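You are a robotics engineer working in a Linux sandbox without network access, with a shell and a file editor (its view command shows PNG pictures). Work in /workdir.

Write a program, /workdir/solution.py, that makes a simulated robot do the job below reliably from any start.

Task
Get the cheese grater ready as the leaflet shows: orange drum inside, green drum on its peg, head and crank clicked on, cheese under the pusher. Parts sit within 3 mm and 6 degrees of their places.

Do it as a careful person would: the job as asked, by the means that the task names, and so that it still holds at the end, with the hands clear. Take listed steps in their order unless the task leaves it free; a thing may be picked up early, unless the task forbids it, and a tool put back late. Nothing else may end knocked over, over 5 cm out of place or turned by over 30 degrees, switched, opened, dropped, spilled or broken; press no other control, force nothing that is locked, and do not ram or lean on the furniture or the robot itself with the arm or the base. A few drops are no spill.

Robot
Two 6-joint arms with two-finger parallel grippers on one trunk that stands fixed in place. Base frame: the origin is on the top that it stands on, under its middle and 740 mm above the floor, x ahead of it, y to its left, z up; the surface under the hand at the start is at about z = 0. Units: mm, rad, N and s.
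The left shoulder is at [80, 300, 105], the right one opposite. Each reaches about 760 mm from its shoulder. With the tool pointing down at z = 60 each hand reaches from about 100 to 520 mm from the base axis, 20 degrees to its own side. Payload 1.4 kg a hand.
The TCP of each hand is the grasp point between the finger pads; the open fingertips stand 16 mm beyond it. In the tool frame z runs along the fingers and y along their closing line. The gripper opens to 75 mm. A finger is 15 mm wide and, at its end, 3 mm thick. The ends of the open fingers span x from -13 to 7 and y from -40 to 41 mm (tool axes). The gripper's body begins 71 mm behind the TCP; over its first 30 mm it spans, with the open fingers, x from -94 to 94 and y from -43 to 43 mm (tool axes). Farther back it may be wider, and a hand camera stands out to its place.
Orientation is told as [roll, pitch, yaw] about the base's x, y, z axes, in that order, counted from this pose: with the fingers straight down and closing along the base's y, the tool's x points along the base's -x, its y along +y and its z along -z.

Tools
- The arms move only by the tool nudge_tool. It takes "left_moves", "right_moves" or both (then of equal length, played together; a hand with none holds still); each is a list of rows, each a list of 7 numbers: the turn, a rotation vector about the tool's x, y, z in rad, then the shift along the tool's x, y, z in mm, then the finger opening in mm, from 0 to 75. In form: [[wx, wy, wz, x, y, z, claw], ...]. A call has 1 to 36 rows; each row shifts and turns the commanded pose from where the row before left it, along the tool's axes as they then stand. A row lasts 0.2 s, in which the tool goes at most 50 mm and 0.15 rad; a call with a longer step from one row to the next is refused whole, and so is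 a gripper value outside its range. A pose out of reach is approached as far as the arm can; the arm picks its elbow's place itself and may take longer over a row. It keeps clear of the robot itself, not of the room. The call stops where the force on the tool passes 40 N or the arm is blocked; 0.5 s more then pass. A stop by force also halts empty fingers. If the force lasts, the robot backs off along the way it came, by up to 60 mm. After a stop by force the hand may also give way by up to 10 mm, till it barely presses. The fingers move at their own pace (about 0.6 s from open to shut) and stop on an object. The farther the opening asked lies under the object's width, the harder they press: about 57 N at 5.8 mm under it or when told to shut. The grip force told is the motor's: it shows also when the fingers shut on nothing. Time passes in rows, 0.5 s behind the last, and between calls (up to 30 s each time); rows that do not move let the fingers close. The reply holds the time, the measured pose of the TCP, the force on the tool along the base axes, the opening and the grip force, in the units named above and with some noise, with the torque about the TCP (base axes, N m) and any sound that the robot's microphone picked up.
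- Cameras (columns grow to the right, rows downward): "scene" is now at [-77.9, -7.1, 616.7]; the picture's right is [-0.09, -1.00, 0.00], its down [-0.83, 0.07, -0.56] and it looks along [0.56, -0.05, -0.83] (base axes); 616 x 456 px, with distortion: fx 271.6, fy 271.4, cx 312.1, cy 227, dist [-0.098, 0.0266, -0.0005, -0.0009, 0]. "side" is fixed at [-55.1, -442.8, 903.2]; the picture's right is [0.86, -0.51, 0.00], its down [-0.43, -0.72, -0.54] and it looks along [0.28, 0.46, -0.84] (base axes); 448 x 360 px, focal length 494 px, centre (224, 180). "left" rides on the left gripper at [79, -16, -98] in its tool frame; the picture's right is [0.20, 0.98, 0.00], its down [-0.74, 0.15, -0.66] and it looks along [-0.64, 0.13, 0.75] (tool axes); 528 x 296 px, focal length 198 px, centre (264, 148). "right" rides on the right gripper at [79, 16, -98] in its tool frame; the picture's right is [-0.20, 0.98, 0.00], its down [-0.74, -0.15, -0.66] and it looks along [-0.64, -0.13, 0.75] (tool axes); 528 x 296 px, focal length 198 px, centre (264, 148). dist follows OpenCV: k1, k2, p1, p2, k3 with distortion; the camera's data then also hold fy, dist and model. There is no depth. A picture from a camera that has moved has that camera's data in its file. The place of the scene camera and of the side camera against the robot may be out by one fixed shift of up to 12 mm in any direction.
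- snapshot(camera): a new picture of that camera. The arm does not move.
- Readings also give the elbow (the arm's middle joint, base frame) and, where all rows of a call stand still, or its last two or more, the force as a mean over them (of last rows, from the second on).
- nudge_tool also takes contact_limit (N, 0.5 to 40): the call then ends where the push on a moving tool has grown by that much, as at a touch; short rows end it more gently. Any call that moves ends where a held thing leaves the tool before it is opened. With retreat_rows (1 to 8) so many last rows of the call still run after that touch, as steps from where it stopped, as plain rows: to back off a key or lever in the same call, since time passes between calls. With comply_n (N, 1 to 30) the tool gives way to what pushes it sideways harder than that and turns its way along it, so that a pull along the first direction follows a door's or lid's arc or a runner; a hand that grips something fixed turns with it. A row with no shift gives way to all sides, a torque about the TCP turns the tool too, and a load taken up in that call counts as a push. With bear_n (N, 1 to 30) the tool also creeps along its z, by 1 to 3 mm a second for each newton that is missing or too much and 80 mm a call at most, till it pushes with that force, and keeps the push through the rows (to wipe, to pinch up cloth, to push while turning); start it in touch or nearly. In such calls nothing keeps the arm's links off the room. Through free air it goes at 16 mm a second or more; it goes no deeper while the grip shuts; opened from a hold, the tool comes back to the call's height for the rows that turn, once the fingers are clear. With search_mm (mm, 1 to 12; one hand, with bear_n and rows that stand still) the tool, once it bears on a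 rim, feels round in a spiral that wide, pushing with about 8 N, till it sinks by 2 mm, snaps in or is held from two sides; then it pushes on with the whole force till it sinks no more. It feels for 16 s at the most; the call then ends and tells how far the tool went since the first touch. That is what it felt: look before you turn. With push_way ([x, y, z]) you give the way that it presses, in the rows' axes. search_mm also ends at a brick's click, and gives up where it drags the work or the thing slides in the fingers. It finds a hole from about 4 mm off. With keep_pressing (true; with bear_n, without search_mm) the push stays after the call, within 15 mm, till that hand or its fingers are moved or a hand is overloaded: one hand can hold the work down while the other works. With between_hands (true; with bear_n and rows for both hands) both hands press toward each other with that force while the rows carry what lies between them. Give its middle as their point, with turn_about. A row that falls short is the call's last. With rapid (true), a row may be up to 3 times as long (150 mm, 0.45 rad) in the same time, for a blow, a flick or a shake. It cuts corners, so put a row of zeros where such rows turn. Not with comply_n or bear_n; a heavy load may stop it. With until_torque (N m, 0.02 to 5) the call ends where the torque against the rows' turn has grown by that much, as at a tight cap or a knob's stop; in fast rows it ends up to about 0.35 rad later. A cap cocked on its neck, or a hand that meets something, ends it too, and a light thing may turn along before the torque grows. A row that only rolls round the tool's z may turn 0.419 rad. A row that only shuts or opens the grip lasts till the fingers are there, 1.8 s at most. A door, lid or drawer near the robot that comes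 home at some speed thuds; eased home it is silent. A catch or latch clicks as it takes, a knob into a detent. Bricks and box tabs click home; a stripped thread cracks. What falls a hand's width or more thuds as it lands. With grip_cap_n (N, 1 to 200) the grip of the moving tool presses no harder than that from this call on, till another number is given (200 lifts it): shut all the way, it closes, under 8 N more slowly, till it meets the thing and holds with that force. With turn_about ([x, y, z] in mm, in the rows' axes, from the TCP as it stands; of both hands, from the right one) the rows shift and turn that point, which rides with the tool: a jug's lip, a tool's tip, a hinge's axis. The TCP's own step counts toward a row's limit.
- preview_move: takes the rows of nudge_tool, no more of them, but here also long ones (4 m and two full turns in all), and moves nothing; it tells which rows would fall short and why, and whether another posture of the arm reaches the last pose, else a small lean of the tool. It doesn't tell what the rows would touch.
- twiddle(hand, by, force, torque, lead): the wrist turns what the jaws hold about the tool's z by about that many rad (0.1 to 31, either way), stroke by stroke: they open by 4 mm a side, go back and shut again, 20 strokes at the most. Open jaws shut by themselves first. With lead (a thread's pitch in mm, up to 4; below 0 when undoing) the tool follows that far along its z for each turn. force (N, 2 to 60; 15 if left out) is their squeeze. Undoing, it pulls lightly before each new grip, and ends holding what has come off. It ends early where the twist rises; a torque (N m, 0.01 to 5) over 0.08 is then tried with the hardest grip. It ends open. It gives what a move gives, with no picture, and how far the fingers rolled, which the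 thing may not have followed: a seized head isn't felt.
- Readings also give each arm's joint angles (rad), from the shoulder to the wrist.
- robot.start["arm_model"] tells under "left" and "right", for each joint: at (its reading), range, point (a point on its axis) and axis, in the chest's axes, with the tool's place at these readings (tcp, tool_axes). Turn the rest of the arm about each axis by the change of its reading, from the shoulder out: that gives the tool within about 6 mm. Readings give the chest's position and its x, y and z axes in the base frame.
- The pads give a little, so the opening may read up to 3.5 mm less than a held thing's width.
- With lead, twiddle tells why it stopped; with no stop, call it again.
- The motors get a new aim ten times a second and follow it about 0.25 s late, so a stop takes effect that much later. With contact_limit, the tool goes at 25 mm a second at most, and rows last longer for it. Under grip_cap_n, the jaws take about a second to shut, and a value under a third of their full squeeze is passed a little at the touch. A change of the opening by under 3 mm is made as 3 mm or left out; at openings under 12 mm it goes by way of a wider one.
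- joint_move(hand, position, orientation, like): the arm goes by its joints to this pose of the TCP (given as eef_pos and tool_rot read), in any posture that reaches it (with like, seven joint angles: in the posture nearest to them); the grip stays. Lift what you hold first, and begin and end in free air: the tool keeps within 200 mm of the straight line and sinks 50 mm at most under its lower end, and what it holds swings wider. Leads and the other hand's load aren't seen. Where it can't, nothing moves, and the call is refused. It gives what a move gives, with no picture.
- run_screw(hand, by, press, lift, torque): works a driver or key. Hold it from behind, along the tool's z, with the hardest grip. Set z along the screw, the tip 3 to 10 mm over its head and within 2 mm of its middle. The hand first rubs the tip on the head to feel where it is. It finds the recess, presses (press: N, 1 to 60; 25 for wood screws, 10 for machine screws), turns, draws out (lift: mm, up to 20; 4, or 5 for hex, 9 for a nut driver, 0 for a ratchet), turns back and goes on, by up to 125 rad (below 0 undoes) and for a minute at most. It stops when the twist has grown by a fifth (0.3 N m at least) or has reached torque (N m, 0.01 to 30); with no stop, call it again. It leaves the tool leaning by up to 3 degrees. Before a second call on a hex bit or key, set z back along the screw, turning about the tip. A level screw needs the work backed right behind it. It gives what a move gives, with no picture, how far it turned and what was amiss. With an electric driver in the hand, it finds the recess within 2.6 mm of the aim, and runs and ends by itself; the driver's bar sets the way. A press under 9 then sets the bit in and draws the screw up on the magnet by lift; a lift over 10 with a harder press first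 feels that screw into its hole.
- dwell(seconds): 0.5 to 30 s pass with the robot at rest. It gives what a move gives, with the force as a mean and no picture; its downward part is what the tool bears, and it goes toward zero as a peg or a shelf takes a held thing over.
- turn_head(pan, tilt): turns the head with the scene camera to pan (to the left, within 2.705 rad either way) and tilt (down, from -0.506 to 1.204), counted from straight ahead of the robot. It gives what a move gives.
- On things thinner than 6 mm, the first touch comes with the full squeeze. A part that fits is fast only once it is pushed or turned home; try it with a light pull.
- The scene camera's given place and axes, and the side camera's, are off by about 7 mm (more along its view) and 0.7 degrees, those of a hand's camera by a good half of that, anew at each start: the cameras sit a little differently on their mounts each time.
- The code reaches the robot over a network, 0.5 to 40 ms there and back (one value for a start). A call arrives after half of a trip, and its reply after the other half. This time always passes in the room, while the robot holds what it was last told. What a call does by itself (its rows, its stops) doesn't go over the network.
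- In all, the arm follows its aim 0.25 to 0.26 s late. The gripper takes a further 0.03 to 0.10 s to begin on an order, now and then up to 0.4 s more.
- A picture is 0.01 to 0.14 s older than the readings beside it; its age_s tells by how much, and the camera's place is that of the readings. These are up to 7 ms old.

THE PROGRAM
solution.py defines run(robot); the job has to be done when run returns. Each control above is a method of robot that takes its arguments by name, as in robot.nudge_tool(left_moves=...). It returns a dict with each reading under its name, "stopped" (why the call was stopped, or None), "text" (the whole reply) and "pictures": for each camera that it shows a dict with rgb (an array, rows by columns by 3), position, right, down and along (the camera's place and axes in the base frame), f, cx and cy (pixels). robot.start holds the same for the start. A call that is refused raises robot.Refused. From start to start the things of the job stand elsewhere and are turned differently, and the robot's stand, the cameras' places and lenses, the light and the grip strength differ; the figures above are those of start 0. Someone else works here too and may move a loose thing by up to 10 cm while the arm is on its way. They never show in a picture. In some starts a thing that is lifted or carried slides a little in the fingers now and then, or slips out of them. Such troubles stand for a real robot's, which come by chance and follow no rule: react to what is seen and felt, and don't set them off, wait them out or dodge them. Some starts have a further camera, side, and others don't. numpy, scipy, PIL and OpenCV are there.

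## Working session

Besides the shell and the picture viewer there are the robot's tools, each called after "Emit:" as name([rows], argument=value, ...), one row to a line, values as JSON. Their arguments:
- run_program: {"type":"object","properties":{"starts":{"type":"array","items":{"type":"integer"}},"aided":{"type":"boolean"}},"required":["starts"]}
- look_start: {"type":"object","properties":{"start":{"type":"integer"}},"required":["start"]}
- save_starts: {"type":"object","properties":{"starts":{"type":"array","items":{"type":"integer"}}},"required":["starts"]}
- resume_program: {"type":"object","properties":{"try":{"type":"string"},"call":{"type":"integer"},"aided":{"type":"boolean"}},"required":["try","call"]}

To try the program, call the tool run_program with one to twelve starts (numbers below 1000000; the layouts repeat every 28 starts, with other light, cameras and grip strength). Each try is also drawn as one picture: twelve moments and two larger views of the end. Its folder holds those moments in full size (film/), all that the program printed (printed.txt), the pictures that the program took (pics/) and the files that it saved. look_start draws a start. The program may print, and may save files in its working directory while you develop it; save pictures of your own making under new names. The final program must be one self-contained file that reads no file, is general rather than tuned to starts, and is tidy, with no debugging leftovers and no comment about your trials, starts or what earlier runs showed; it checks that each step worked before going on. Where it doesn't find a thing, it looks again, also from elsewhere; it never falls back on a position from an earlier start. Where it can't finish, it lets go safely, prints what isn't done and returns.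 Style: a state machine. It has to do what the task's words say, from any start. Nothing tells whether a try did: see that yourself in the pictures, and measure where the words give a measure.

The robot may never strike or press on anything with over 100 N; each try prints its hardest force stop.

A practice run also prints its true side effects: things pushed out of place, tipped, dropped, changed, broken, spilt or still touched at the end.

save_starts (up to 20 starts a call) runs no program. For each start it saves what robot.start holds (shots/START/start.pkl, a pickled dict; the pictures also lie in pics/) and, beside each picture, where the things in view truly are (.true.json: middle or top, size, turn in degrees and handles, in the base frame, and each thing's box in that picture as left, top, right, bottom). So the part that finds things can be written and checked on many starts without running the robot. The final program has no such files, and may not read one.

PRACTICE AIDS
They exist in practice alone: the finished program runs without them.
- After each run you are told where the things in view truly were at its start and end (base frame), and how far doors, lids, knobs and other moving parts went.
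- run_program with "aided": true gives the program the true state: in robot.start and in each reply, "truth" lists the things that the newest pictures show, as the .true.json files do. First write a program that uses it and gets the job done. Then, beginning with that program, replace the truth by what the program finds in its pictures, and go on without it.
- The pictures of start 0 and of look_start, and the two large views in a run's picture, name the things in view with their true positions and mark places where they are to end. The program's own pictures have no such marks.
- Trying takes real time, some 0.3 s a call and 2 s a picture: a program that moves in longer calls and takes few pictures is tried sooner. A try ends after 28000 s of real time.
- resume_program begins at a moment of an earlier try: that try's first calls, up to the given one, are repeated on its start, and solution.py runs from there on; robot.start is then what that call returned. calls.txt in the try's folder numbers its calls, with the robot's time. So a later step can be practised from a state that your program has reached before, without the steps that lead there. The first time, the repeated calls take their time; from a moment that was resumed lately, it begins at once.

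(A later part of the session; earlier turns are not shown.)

```bash
cd /workdir && cat p/00_head.py p/10_geometry.py p/20_shapes.py p/30_body.py
```

```text
"""Sets up the rotary cheese grater with two arms.

The parts' shapes are fitted to the camera pictures, together with the arms' own errors. A planner picks hands, grips and
paths, and a state machine works through the leaflet's steps, looking at the result of each before it goes on.
Units are mm, rad and N; a pose is a 4 x 4 matrix.
"""

import math
from collections import namedtuple
from contextlib import suppress
from copy import copy, deepcopy
from functools import lru_cache
from itertools import islice

import cv2
import numpy as np
from scipy import ndimage
from scipy.sparse.csgraph import dijkstra
from scipy.spatial.transform import Rotation

# ---------------------------------------------------------------- geometry

X, Y, Z = np.eye(3)
SAME = np.eye(4)
DEG = math.pi / 180


def norm(v):
    return np.sqrt(np.einsum("...i,...i", v, v))


def cross(a, b):
    a, b = np.asarray(a), np.asarray(b)
    return a.take((1, 2, 0), -1) * b.take((2, 0, 1), -1) - a.take((2, 0, 1), -1) * b.take((1, 2, 0), -1)


def unit(v):
    v = np.asarray(v, float)
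    return v / (norm(v)[..., None] + 1e-12)


def shift(*offset):
    offset = np.asarray(offset if len(offset) == 3 else offset[0], float)
    T = np.tile(SAME, offset.shape[:-1] + (1, 1))
    T[..., :3, 3] = offset
    return T


def turn(axis, angle):
    """Turn (or array of turns) about the x, y or z axis."""
    i = ("xyz".index(axis) + 1) % 3
    j = (i + 1) % 3
    T = np.tile(SAME, np.shape(angle) + (1, 1))
    T[..., i, i] = T[..., j, j] = np.cos(angle)
    T[..., j, i] = np.sin(angle)
    T[..., i, j] = -T[..., j, i]
    return T


def all_round(n):
    return turn("z", np.arange(n) * 2 * math.pi / n)


def inv(T):
    return np.linalg.inv(T)


def apply(T, points):
    """Points (3 or n x 3) taken through a pose or through each of an array of poses."""
    points = np.asarray(points, float)
    if points.ndim == 1:
        return T[..., :3, :3] @ points + T[..., :3, 3]
    return points @ np.swapaxes(T[..., :3, :3], -1, -2) + T[..., None, :3, 3]


def from_step(step):
    """Pose of a rotation vector and a shift."""
    T = shift(step[3:])
    T[:3, :3] = cv2.Rodrigues(np.array(step[:3], float))[0]
    return T


def to_step(T):
    return np.concatenate([Rotation.from_matrix(T[..., :3, :3]).as_rotvec(), T[..., :3, 3]], axis=-1)


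def aligning(a, b):
    """The least turn that takes direction a to direction b."""
    return from_step([*(unit(cross(a, b)) * angle_between(a, b)), 0, 0, 0])


def angle_between(a, b):
    return np.arctan2(norm(cross(a, b)), np.sum(np.multiply(a, b), axis=-1))


def about(point, T):
    return shift(point) @ T @ shift(-np.asarray(point))


def twists(T):
    """Rows: how space moves (spin, speed at the origin) for unit turns about and shifts along the axes of T."""
    rows = np.zeros((6, 6))
    rows[:3, :3] = rows[3:, 3:] = T[:3, :3].T
    rows[:3, 3:] = cross(T[:3, 3], T[:3, :3].T)
    return rows


def spread(angle, distance):
    return np.repeat([angle, distance], 3).astype(float)


def heading(T):
    return math.atan2(T[1, 0], T[0, 0])


def wrap(angle):
    return (angle + math.pi) % (2 * math.pi) - math.pi


def grid(*axes):
    return np.stack(np.meshgrid(*axes, indexing="ij"), axis=-1).reshape(-1, len(axes)).astype(float)


# ---------------------------------------------------------------- arm kinematics

HANDS = ("left", "right")
OTHER = {"left": "right", "right": "left"}
SIDE = {"left": 1.0, "right": -1.0}
BASE = {hand: shift(60, 300 * side, 0) for hand, side in SIDE.items()}
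TOOL_DOWN = turn("y", math.pi)
SHOULDER, UPPER_ARM, FOREARM, WRIST_LINK, WRIST_TO_TCP = (20, 0, 105), 264, (245, 0, 60), 74, (44, 0, 166.3)
JOINT_AXES = (2, 1, 1, 1, 0, 2)
JOINT_LOW = np.array([-2.583, -1.535, 0.42, -1.535, -1.44, -2.059])
JOINT_HIGH = np.array([2.583, 2.059, 3.054, 1.535, 1.44, 2.059])


def joints_from_reading(hand, angles):
    s = SIDE[hand]
    return np.array([-s * angles[0], angles[1], angles[3], angles[4], s * (angles[5] - math.pi / 2), s * angles[6]])


def link_frames(hand, q):
    """Frames of turret, upper arm, forearm, wrist link, wrist housing and tool."""
    turret = BASE[hand] @ turn("z", q[..., 0])
    upper = turret @ shift(SHOULDER) @ turn("y", q[..., 1])
    fore = upper @ shift(0, 0, UPPER_ARM) @ turn("y", q[..., 2] - math.pi / 2)
    link = fore @ shift(FOREARM) @ turn("y", q[..., 3] - math.pi / 2)
    housing = link @ shift(0, 0, -WRIST_LINK) @ turn("x", q[..., 4])
    tool = housing @ turn("z", q[..., 5]) @ (TOOL_DOWN @ shift(WRIST_TO_TCP))
    return turret, upper, fore, link, housing, tool


def forward(hand, q):
    return link_frames(hand, q)[-1]


def joint_twists(hand, q):
    frames = link_frames(hand, q)
    return np.array([twists(frames[min(j, 4)])[axis] for j, axis in enumerate(JOINT_AXES)])


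def joint_torques(hand, q, force, point):
    """What a force at a point does at each joint, in N m."""
    return joint_twists(hand, q) @ np.r_[cross(point, force), force] / 1000


def joint_room(q):
    return np.minimum(q - JOINT_LOW, JOINT_HIGH - q).min(axis=-1)


def inverse(hand, T):
    """Joint angles for tool poses; joint_room of them is negative where a pose is out of reach."""
    wrist = apply(T, -np.array(WRIST_TO_TCP)) - BASE[hand][:3, 3]
    yaw = np.arctan2(wrist[..., 1], wrist[..., 0])
    M = turn("z", -yaw) @ T @ TOOL_DOWN
    pitch, roll = np.arctan2(M[..., 0, 2], M[..., 2, 2]), np.arctan2(M[..., 1, 0], M[..., 1, 1])
    lean = np.arcsin(np.clip(-M[..., 1, 2], -1, 1))
    out = np.hypot(wrist[..., 0], wrist[..., 1]) - SHOULDER[0] + WRIST_LINK * np.sin(pitch)
    up = wrist[..., 2] - SHOULDER[2] + WRIST_LINK * np.cos(pitch)
    fore = norm(FOREARM)
    bend = np.arccos(np.clip((out ** 2 + up ** 2 - UPPER_ARM ** 2 - fore ** 2) / (2 * UPPER_ARM * fore), -1, 1))
    shoulder = np.arctan2(out, up) - np.arctan2(fore * np.sin(bend), UPPER_ARM + fore * np.cos(bend))
    elbow = bend + math.atan2(FOREARM[2], FOREARM[0])
    return np.stack([yaw, shoulder, elbow, wrap(pitch + math.pi - shoulder - elbow), lean, roll], axis=-1)


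def own_weight_torques(hand, q):
    masses = ((1, 1.2, (0, 0, 130)), (2, 1.0, (120, 0, 50)), (3, 0.45, (0, 0, -50)), (4, 0.4, (0, 0, 0)),
              (5, 0.7, (-35, 0, -95)))
    frames, axes, total = link_frames(hand, q), joint_twists(hand, q), np.zeros(6)
    for link, kg, centre in masses:
        weight = -9.81 * kg * Z
        total[:link + 1] += axes[:link + 1] @ np.r_[cross(apply(frames[link], centre), weight), weight] / 1000
    return total


# ---------------------------------------------------------------- shapes

RED, GREEN, ORANGE, YELLOW, WHITE, GREY, WOOD, BEECH, PAPER, BLACK = range(10)


def circle(radius, z, n=32):
    return apply(all_round(n), (radius, 0, z))


def rectangle(length, width, z, corner=0.0):
    arc = np.linspace(0, 1, 6 if corner else 1)
    return np.array([(sx * (length / 2 - corner) + corner * math.cos(a), sy * (width / 2 - corner) + corner * math.sin(a), z)
                     for k, (sx, sy) in enumerate(((1, 1), (-1, 1), (-1, -1), (1, -1))) for a in (k + arc) * math.pi / 2])


def lathe(profile, colour, T=SAME, n=32):
    return [apply(T, circle(r, z, n)) for r, z in profile], colour


def stack(profile, colour, T=SAME, corner=0.0):
    return [apply(T, rectangle(a, b, z, corner)) for a, b, z in profile], colour


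def block(length, width, low, high, radius, colour):
    """A box with rounded edges."""
    insets, rises = np.array([2, 0.6, 0]) * radius, np.array([0, 0.3, 1]) * radius
    profile = zip(np.r_[insets, insets[::-1]], np.r_[low + rises, high - rises[::-1]])
    return stack([(length - inset, width - inset, z) for inset, z in profile], colour, corner=radius)


class Mesh:
    """Solids, each lofted through a list of rings, with the edges that can show in a picture."""

    def __init__(self, *lofts):
        vertices, faces, colours = [], [], []
        for rings, colour in lofts:
            n, first, looped = len(rings[0]), len(vertices), np.allclose(rings[0], rings[-1])
            bands = colour if isinstance(colour, list) else [colour] * (len(rings) - 1)
            count = len(rings) - looped
            vertices += list(np.concatenate(rings[:count]))
            for k, band in enumerate(bands):
                low, high = first + k * n, first + (k + 1) % count * n
                for i in range(n):
                    j = (i + 1) % n
                    faces += [(low + i, low + j, high + j), (low + i, high + j, high + i)]
                    colours += [band, band]
            last = len(vertices) - n
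            for i in range(1, 1 if looped else n - 1):
                faces += [(first, first + i + 1, first + i), (last, last + i, last + i + 1)]
                colours += [bands[0], bands[-1]]
        self.vertices, self.faces, self.colours = np.array(vertices), np.array(faces), np.array(colours)
        self.corners = self.vertices[self.faces]
        spans = cross(self.corners[:, 1] - self.corners[:, 0], self.corners[:, 2] - self.corners[:, 0])
        self.areas, self.normals = norm(spans) / 2, unit(spans)
        self.offsets = (self.normals * self.corners[:, 0]).sum(1)
        owner = {(f[i], f[(i + 1) % 3]): k for k, f in enumerate(faces) for i in range(3)}
        edges = np.array([(a, b, k, owner[b, a]) for (a, b), k in owner.items() if a < b])
        bend = (self.normals[edges[:, 2]] * self.normals[edges[:, 3]]).sum(1)
        painted = self.colours[edges[:, 2]] != self.colours[edges[:, 3]]
        keep = (bend < 0.999) | painted
        self.edges, self.sharp = edges[keep], ((bend < 0.5) | painted)[keep]
        self.half = np.ptp(self.vertices, axis=0) / 2
        self.centre = self.vertices.min(0) + self.half
        self.radius = norm(self.vertices - self.centre).max()

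    def facing(self, eye):
        return self.normals @ eye > self.offsets

    def edge_samples(self, eye, spacing):
        """Points along the outlines and creases seen from eye, their directions and faces, and which are outline."""
        front = self.facing(eye)
        f0, f1 = front[self.edges[:, 2]], front[self.edges[:, 3]]
        use = (f0 != f1) | (f0 & self.sharp)
        edges = np.where(f0[use, None], self.edges[use], self.edges[use][:, [1, 0, 3, 2]])
        a, b = self.vertices[edges[:, 0]], self.vertices[edges[:, 1]]
        arcs = angle_between(a - eye, b - eye) + 1e-9
        ends = np.cumsum(arcs)
        marks = np.arange(spacing / 2, arcs.sum() - 1e-6, spacing)
        k = np.searchsorted(ends, marks)
        points = b[k] + (a - b)[k] * ((ends[k] - marks) / arcs[k])[:, None]
        return points, unit(b - a)[k], edges[k, 2], (f0 != f1)[use][k]

    def surface_samples(self, n):
        """Points spread evenly over the surface, and their faces."""
        faces = np.searchsorted(np.cumsum(self.areas), (np.arange(n) + 0.5) / n * self.areas.sum())
        shares = np.random.default_rng(0).dirichlet(np.ones(3), n)
        return (self.corners[faces] * shares[:, :, None]).sum(1), faces

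    def hides(self, eye, points):
        """Which points lie behind the mesh as seen from eye."""
        rays, middle = points - eye, self.centre - eye
        near = (norm(cross(unit(rays), middle)) < self.radius) & (norm(rays) > norm(middle) - self.radius)
        if near.any():
            a, b, c = np.swapaxes(self.corners[self.facing(eye)] - eye, 0, 1)
            planes = np.stack([cross(b, c), cross(c, a), cross(a, b)])
            shares = np.float32(planes / ((planes[0] * a).sum(1)[:, None] - 1e-9)) @ np.float32(rays[near].T)
            near[near] = ((shares.min(0) > 0) & (shares.sum(0) > 1 + 1.2 / norm(rays[near]))).any(0)
        return near


class Prism:
    """Obstacle: an upright rounded rectangle that may taper or be hollow."""

    def __init__(self, length, width, low, high, T=SAME, corner=0.0, taper=0.0, wall=0.0):
        self.pose = T @ shift(0, 0, (low + high) / 2)
        self.half = np.array([length / 2 - corner, width / 2 - corner, (high - low) / 2])
        self.corner, self.taper, self.wall = corner, taper, wall

    def distance(self, T, points):
        x, y, z = apply(inv(T @ self.pose), points).T
        side = self.beyond(abs(x) - self.half[0], abs(y) - self.half[1]) - self.corner
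        side -= self.taper * np.clip(z, -self.half[2], self.half[2])
        if self.wall:
            side = abs(side + self.wall / 2) - self.wall / 2
        return self.beyond(side, abs(z) - self.half[2])

    @staticmethod
    def beyond(a, b):
        return np.where((a > 0) & (b > 0), np.sqrt(a * a + b * b), np.maximum(a, b))


def cylinder(radius, low, high, T=SAME, **more):
    return Prism(2 * radius, 2 * radius, low, high, T, radius, **more)


# ---------------------------------------------------------------- the robot's own shape

OPEN = 75.0
CAMERA = {hand: shift(78.66, -16.29 * s, -97.9 - 0.5 * s) @ turn("z", (90 - 11.71 * s) * DEG) @ turn("x", -41.05 * DEG)
          for hand, s in SIDE.items()}
# A finger's sections along the tool's z: z, least x, most x, thickness, set-back of its inner face.
FINGER = np.array([(-73, -90.5, 6, 18.4, 5), (-61, -90.5, 6, 18.4, 5), (-55, -67.8, 6.8, 21.1, 2.8), (-40, -49, 8.2, 15.2, 1.4),
                   (-20, -33.1, 8, 7.4, 0.6), (0, -14.2, 7.5, 4.4, -0.7), (16, -2.8, 4.7, 3, 0.2)])


@lru_cache(maxsize=64)
def gripper_mesh(opening):
    fingers = [([rectangle(b - a, t, z) + ((a + b) / 2, s * ((opening + t) / 2 + back), 0) for z, a, b, t, back in FINGER], BLACK)
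               for s in (1, -1)]
    return Mesh(*fingers, stack([(92, 86, -92), (92, 86, -70)], BLACK, shift(-44, 0, 0)),
                lathe([(33, -195), (33, -92)], BLACK, shift(-44, 0, 0), 12))


def ball_row(a, b, n):
    return np.linspace(a, b, n)


def finger_balls():
    balls = []
    for z, n in ((14, 2), (7, 3), (-1, 3), (-11, 3), (-22, 4), (-35, 4), (-49, 4), (-66, 5)):
        low, high, thick, back = (np.interp(z, FINGER[:, 0], FINGER[:, k]) for k in range(1, 5))
        r = thick / 2
        balls += [(x, back + r, z, r + (14 - z) / 25) for x in np.linspace(low + r, high - r, n)]
    return np.array(balls)


FINGER_BALLS = finger_balls()
PALM_BALLS = np.vstack([np.c_[grid((-78, -44, -10), (-30, 0, 30), (-85,)), np.full(9, 19)],
                        ball_row((-44, 0, -120, 38), (-44, 0, -180, 38), 3)])
ARM_BALLS = {1: np.vstack([(0, -12, 5, 42), (0, 12, 5, 42), ball_row((0, 0, 60, 42), (0, 0, 200, 42), 4), (0, 0, 258, 52)]),
             2: np.vstack([ball_row((70, 0, 60, 38), (240, 0, 60, 42), 5), (15, 0, 52, 52)]),
             3: np.array([(40, 0, -38, 38), (66, 0, -70, 44)], float)}
TRUNK_BALLS = np.vstack([(0, 0, 20, 66), (0, 0, 60, 62), ball_row((-8, 0, 110, 32), (-170, 0, 560, 32), 12),
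                         *[(60, 300 * s, z, 48) for s in (1, -1) for z in (15, 55)]])
ARM_FOOT = Prism(88, 218, 0, 65)


def hand_balls(hand, opening):
    """Balls (x, y, z, radius) that cover the gripper and its camera, in the tool's frame, for one or many openings."""
    camera = ball_row((0, 0, -128, 18), (*apply(CAMERA[hand], (0, 0, -10)), 21), 4)
< truncated lines 367-408 >
...              self.grips.append(grip)

    def laid(self, R):
        """The part turned by R, its middle over the origin and its lowest point on z = 0."""
        return shift(*-apply(R, self.mesh.centre)[:2], -apply(R, self.mesh.vertices)[:, 2].min()) @ R

    def spread(self, points, n):
        chosen, gaps = [], norm(points - self.mesh.centre)
        for _ in range(n):
            chosen.append(points[gaps.argmax()])
            gaps = np.minimum(gaps, norm(points - chosen[-1]))
        return np.array(chosen)

    def fits(self, grip):
        balls = hand_balls("left", grip.opening)
        return (self.distance(SAME, apply(grip.pose, balls[:, :3])) - balls[:, 3]).min() > 3

    def distance(self, T, points):
        return np.min([prism.distance(T, points) for prism in self.prisms], axis=0)

    def twin_near(self, T, other):
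        """Of the poses that look the same as T, the one nearest to another pose."""
        if self.round:
            D = inv(T) @ other
            return T @ turn("z", math.atan2(D[1, 0] - D[0, 1], D[0, 0] + D[1, 1]))
        twins = T @ self.twins
        return twins[(twins[:, :3, :3] * other[:3, :3]).sum((1, 2)).argmax()]

    def mismatch(self, T, other):
        """How far the middle is off and by what angle the part is turned."""
        return (norm(apply(T, self.mesh.centre) - apply(other, self.mesh.centre)),
                norm(to_step(inv(self.twin_near(T, other)) @ other)[:3]))


BOARD_TOP, PLATE_TOP, POST_TOP, HOPPER_TOP = 12.0, 17.5, 85.4, 141.0
POST, PEG, RING = shift(40.1, -35.3, 0), shift(35.2, 53.1, 0), shift(-48.3, -35.4, 0)
HOPPER, BARREL = shift(7.2, 0, 0), shift(0, 0, 59.2) @ turn("y", math.pi / 2)


def stand_shape():
    mesh = Mesh(stack([(200, 180, 0), (200, 180, PLATE_TOP - 2), (196, 176, PLATE_TOP)], RED, corner=25),
                lathe([(29.6, PLATE_TOP + 0.05), (24.1, POST_TOP)], RED, POST),
                stack([(29.5, 17.6, POST_TOP + 0.05), (29.5, 17.6, 108)], WHITE, POST),
                lathe([(22.5, PLATE_TOP + 0.05), (22.5, 32.5), (18.5, 40.5)], WHITE, PEG))
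    prisms = [Prism(200, 180, 0, PLATE_TOP + 2, corner=25), cylinder(27.5, 0, POST_TOP, POST, taper=-0.081),
              Prism(30, 18, POST_TOP, 108, POST), cylinder(22.5, 0, 40.5, PEG)]
    holds = [grip for off in np.arange(-75, 91, 15) * DEG
             for grip in grips(apply(POST, 72 * Z), apply(turn("z", off), POST[:3, 3]), 51, [0], gap=12, cost=12 * math.sin(off) ** 2)]
    return Shape(mesh, prisms, holds=holds, weight=13.0)


def head_shape():
    def saddle(length, width, z=None, side=1):
        ys = np.linspace(-width / 2, width / 2, 7)
        return np.array([(7.2 + s * length / 2, s * y, 59.2 + side * math.sqrt(31.8 ** 2 - y * y) if z is None else z)
                         for s in (1, -1) for y in ys])

    hopper = [saddle(51.1, 44.9), saddle(51.1, 44.9, HOPPER_TOP), saddle(46.1, 39.9, HOPPER_TOP), saddle(46.1, 39.9)]
    foot = [saddle(44, 33.7, 0), saddle(44, 33.7, side=-1), saddle(31, 19, side=-1), saddle(31, 19, 0)]
    barrel = [(8.3, 43), (8.3, 38), (27.9, 38), (27.9, -40), (30, -43), (32, -43), (32, 43), (8.3, 43)]
    mesh = Mesh((hopper + hopper[:1], RED), (foot + foot[:1], RED), lathe(barrel, RED, BARREL))
    prisms = [Prism(44, 34, 0, 40, HOPPER), cylinder(32, -43, 43, BARREL), Prism(51.1, 44.9, 80, HOPPER_TOP, HOPPER, wall=2.5)]
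    tilts = range(-100, 101, 10)
    holds = grips((7.2, 0, 120), Y, 44.9, tilts, pad=2) + grips((7.2, 0, 120), X, 51.1, tilts, pad=2)
    holds += grips((7.2, 0, 104), Y, 44.9, (-110, -90, -70, 70, 90, 110), cost=1)
    holds += grips((7.2, 0, 14), Y, 33.7, (-150, -130, -110, -90, -70, 70, 90, 110, 130, 150), cost=1)
    holds += [grip for s in (1, -1) for grip in grips((25 * s, 0, 59.2), Y, 64, range(-60, 61, 20), -s * X, cost=2)]
    holds += grips((7.2, 0, 12), X, 44, (-150, -130, -110, 110, 130, 150), cost=1)
    rests = [SAME, turn("y", 90 * DEG), turn("y", -90 * DEG), turn("x", 87 * DEG), turn("x", -87 * DEG), turn("x", math.pi)]
    return Shape(mesh, prisms, rests=rests, holds=holds, weight=1.5)


def drum_shape(colour):
    profile = [(24, 85), (24, 15.5), (24, 0), (29.1, 0), (29.1, 15.5), (27.3, 15.5), (27.3, 89.3), (27.6, 92.3), (25, 95), (7.6, 95),
               (7.6, 105.3)]
    mesh = Mesh(lathe(profile, [GREY] + [colour] * 4 + [GREY] + [colour] * 4),
                lathe([(5.7, 105.35), (5.7, 119.6), (4.3, 121)], WHITE, n=12))
    tilts = range(-100, 101, 10)
    holds = grips((0, 0, 76), Y, 54.4, tilts) + grips((0, 0, 55), Y, 54.4, tilts)
    if colour == ORANGE:
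        holds += grips((0, 0, 3), Y, 58, (-65, -58, -52, -45, 45, 52, 58, 65), Z, pad=8, cost=0.3)
    return Shape(mesh, [cylinder(28.5, 0, 92.6), cylinder(7.8, 92.6, 121)], all_round(24), [SAME, turn("x", 91 * DEG)],
                 holds, weight=0.9)


def cup_shape():
    mesh = Mesh(lathe([(35.8, 0), (44.5, 58), (41.7, 58), (33, 3)], WHITE))
    prisms = [cylinder(40.2, 0, 58, taper=0.15, wall=3), cylinder(36, 0, 3)]
    holds = grips((41.2, 0, 45), (1, 0, -0.15), 4.5, range(-60, 61, 15), gap=13)
    return Shape(mesh, prisms, all_round(24), [SAME, turn("x", 81.4 * DEG), turn("x", math.pi)], holds, weight=0.5,
                 solid=Mesh(lathe([(35.8, 0), (44.5, 58)], WHITE)))


def pusher_shape():
    mesh = Mesh(block(43.2, 37.8, 0.3, 60, 1.5, WHITE), block(52, 46, 51, 64, 3.3, WHITE))
    tilts = range(-100, 101, 10)
    holds = grips((0, 0, 58), Y, 46, tilts, pad=4) + grips((0, 0, 58), X, 52, tilts, pad=4)
    for y, width, way in ((X, 42.8, Y), (Y, 37.8, X), (Z, 64, Y)):
        holds += grips((0, 0, 32), y, width, range(-180, 180, 15), way, gap=7, cost=1)
    rests = [SAME, turn("x", 85.5 * DEG), turn("y", 85 * DEG), turn("x", math.pi)]
    return Shape(mesh, [Prism(43, 38, 0, 53), Prism(52, 46, 53, 64)], all_round(2), rests, holds, weight=0.5)


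def crank_shape():
    knob = shift(65.3, 0, 0)
    mesh = Mesh(lathe([(13, 0), (13, 19.3)], WHITE, n=24), stack([(66, 16.9, 0), (66, 16.9, 6.9)], WHITE, shift(42, 0, 0)),
                lathe([(7.8, 6.95), (10.8, 12), (10.8, 41), (7.8, 46)], RED, knob, 16))
    prisms = [cylinder(13, 0, 19.3), Prism(75, 17, 0, 7, shift(37.5, 0, 0)), cylinder(11, 0, 46, knob)]
    holds = [grip for T in all_round(12)[:6] for grip in grips((0, 0, 11.5), T[:3, 1], 26, range(-48, 49, 12), pad=9)]
    holds += [grip for y in (X, Y) for grip in grips((65.3, 0, 28), y, 21.6, range(-90, 91, 15), pad=9, cost=1.0)]
    return Shape(mesh, prisms, rests=[SAME, turn("x", 90 * DEG), turn("x", -90 * DEG)], holds=holds, weight=0.3)


def cheese_shape():
    twins = np.tile(SAME, (24, 1, 1))
    twins[:, :3, :3] = Rotation.create_group("O").as_matrix()
    return Shape(Mesh(block(36, 36, 0, 36, 2, YELLOW)), [Prism(36, 36, 0, 36)], about((0, 0, 18), twins),
                 holds=grips((0, 0, 31), Y, 36, range(-60, 61, 10), pad=10), weight=0.5, squeeze=3)


def leaflet_shape():
    slope = shift(0, -96, 2) @ turn("x", 60 * DEG) @ shift(0, 156, 0)
    return Shape(Mesh(stack([(422, 313, -3), (422, 313, 0)], PAPER, slope)), [Prism(440, 330, -170, 8, slope)],
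                 solid=Mesh(stack([(420, 190, 0), (420, 190, 1)], PAPER)))


def board_shape():
    rim = [(680, 240, 6), (720, 280, 6), (720, 280, BOARD_TOP), (680, 240, BOARD_TOP), (680, 240, 6)]
    return Shape(Mesh(stack([(720, 280, 0), (720, 280, BOARD_TOP)], BEECH)), [Prism(720, 280, -20, BOARD_TOP)], all_round(2),
                 solid=Mesh(stack(rim, BEECH)))


SHAPES = {"stand": stand_shape(), "green drum": drum_shape(GREEN), "board": board_shape(), "orange drum": drum_shape(ORANGE),
          "head": head_shape(), "cheese": cheese_shape(), "leaflet": leaflet_shape(), "cup": cup_shape(),
          "crank": crank_shape(), "pusher": pusher_shape()}
SCENERY = ("board", "leaflet")

# Where each part belongs, in the leaflet's order: on which part, its pose there, the way out (in that part's axes), its
# own point that goes in first, how far it slides in, from how much farther out it comes straight, how far short of its
# place it is let go, how far short it may be left, the push that seats it, and how well it has to be aimed.
Seat = namedtuple("Seat", "host pose out tip depth lead short near push slack")
SEATS = {"cup": Seat("stand", RING @ shift(0, 0, 18), Z, (0, 0, 0), 8, 25, 0, 3.5, 3, 1.5),
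         "green drum": Seat("stand", PEG @ shift(0, 0, 18), Z, (0, 0, 0), 23, 25, 0, 3.5, 6, 1.5),
         "head": Seat("stand", POST @ shift(0, 0, POST_TOP) @ inv(HOPPER), Z, (7.2, 0, 0), 23, 25, 0, 3, 30, 1.0),
         "orange drum": Seat("head", BARREL @ shift(0, 0, -59), -X, (0, 0, 92.6), 77, 45, 0, 7, 4, 1.5),
         "crank": Seat("head", BARREL @ shift(0, 0, 47.2), X, (0, 0, 0), 16, 25, 0, 3, 28, 1.0),
         "cheese": Seat("head", HOPPER @ shift(-0.6, 0, 84.5), Z, (0, 0, 0), 56.5, 25, 36, 12, 0, 1.2),
         "pusher": Seat("head", HOPPER @ shift(0, 0, 120.5), Z, (0, 0, 0), 20.5, 25, 3, 3.5, 0, 1.0)}
# The parts that click on, each with the part that has to be held against the push.
CLICK_ON = {"head": None, "crank": "orange drum"}


# ---------------------------------------------------------------- driving the arms

STIFFNESS = np.array([80.0, 80, 80, 10, 10, 10])
# How far friction makes each joint trail its aim, and how that grows with each N m that it bears.
FRICTION_LAG, LAG_PER_TORQUE = np.array([(3.9, 4.2, 4.2, 10, 7.3, 5.9), (1.2, 1.33, 1.0, 0, 6, 6)]) / 1000
FORCE_STEP = 2.0
Posture = namedtuple("Posture", "q way width torque")


class Trouble(Exception):
    """A step did not go as planned."""


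class Stopped(Trouble):
    """The robot cut a move short."""


class NoWay(Trouble):
    """The planner sees no way to do something."""


class Arm:
    """One arm's readings, and what it has been told: joint angles, opening, and the force it is to exert."""

    def __init__(self, hand, reading):
        self.hand, self.way, self.trim = hand, np.zeros(6), np.zeros(6)
        self.force, self.force_now, self.force_at = np.zeros(3), np.zeros(3), np.zeros(3)
        self.read(reading)
        self.aim, self.goal, self.claw = self.q, self.q, min(OPEN, self.width)

    def read(self, reading):
        tool = shift(reading[self.hand + "_eef_pos"])
        tool[:3, :3] = Rotation.from_euler("xyz", reading[self.hand + "_tool_rot"]).as_matrix() @ TOOL_DOWN[:3, :3]
        by_pose, by_joints = inverse(self.hand, tool), joints_from_reading(self.hand, reading[self.hand + "_joint angles"])
        self.q = by_joints + 0.7 * np.clip(by_pose - by_joints, -0.004, 0.004)
        self.width = reading[self.hand + "_grip_width"]

    def load(self, q):
        return joint_torques(self.hand, q, self.force_now, apply(forward(self.hand, q), self.force_at))

    def posture(self):
        return Posture(self.q, self.way, self.width, own_weight_torques(self.hand, self.q) - self.load(self.q))

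    def row_to(self, before, q):
        """The row that brings the soft joints to q against friction and load."""
        self.goal, self.way = q, np.clip(self.way + (q - before) / 0.003, -1, 1)
        missing = self.force - self.force_now
        self.force_now = self.force_now + unit(missing) * min(norm(missing), FORCE_STEP)
        lag = FRICTION_LAG + LAG_PER_TORQUE * abs(own_weight_torques(self.hand, q) - self.load(q))
        aim = q + self.way * lag + self.load(q) / STIFFNESS + self.trim
        aim = np.clip(aim, JOINT_LOW + 0.012, JOINT_HIGH - 0.012)
        while True:
            step = to_step(inv(forward(self.hand, self.aim)) @ forward(self.hand, aim))
            if norm(step[:3]) < 0.149 and norm(step[3:]) < 49.5:
                self.aim = aim
                return [*map(float, step), float(self.claw)]
            aim = aim + 0.1 * (self.aim - aim)


def paced(hand, corners, speed=1.0):
    """Joint angles, one set a row, along straight lines through the corners, starting and ending gently."""
    fine = np.vstack([np.linspace(a, b, 16)[:-1] for a, b in zip(corners, corners[1:])] + [corners[-1]])
    tools = forward(hand, fine)
    steps = to_step(inv(tools[:-1]) @ tools[1:])
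    rows = np.max([norm(steps[:, :3]) / 0.125, norm(steps[:, 3:]) / 38, abs(np.diff(fine, axis=0)).max(1) / 0.18], axis=0)
    along = np.r_[0, np.cumsum(rows + 1e-9)] / speed
    n = int(along[-1] + 3) if along[-1] > 0.4 else 1
    pace = np.minimum(np.minimum(np.arange(1, n + 1), np.arange(n, 0, -1)), 3)
    marks = np.cumsum(pace) / pace.sum() * along[-1]
    return np.column_stack([np.interp(marks, along, column) for column in fine.T])


class Body:
    """The robot's controls."""

    def __init__(self, robot):
        self.robot, self.heard = robot, ""
        self.arms = {hand: Arm(hand, robot.start) for hand in HANDS}
        self.gains = {camera: balancing_gains(data["rgb"]) for camera, data in robot.start["pictures"].items()}
        self.fixed_cameras = [camera for camera in self.gains if camera not in HANDS]

    def postures(self):
        return {hand: arm.posture() for hand, arm in self.arms.items()}

    def send(self, rows, **options):
        self.heard = ""
        try:
            reply = self.robot.nudge_tool(**{hand + "_moves": moves for hand, moves in rows.items()}, **options)
        except self.robot.Refused as refusal:
            raise Trouble(f"a move was refused: {refusal}") from None
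        self.heard = str(reply.get("heard"))
        for hand, arm in self.arms.items():
            arm.read(reply)
            if reply["stopped"] or any(key.startswith(hand) and "reach" in key for key in reply):
                arm.aim, arm.goal, arm.force_now = arm.q, arm.q, np.zeros(3)
        if reply["stopped"]:
            raise Stopped(reply["stopped"])

    def play(self, paths):
        """Runs the arms through their lists of joint angles together, while their forces build up, and rests for a row."""
        ramps = {hand: [arm.goal] * math.ceil(norm(arm.force - arm.force_now) / FORCE_STEP - 0.01) for hand, arm in self.arms.items()}
        n = max(map(len, [*paths.values(), *ramps.values()])) + 1
        paths = {hand: path for hand, path in {**ramps, **paths}.items() if len(path)}
        paths = {hand: np.vstack([self.arms[hand].q, path, *[path[-1]] * (n - len(path))]) for hand, path in paths.items()}
        for first in range(0, n, 36):
            self.send({hand: [self.arms[hand].row_to(*path[k:k + 2]) for k in range(first, min(n, first + 36))]
                       for hand, path in paths.items()})

    def set_claw(self, hand, opening, squeeze=200):
        self.arms[hand].claw = float(opening)
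        self.send({hand: [[0, 0, 0, 0, 0, 0, float(opening)]] * 3}, grip_cap_n=squeeze)

    def pictures(self, cameras):
        postures = self.postures()
        pictures = [Picture(camera, self.robot.snapshot(camera=camera)["pictures"][camera], self.gains[camera], postures)
                    for camera in cameras]
        for hand, arm in self.arms.items():
            arm.q = postures[hand].q
        return pictures
```

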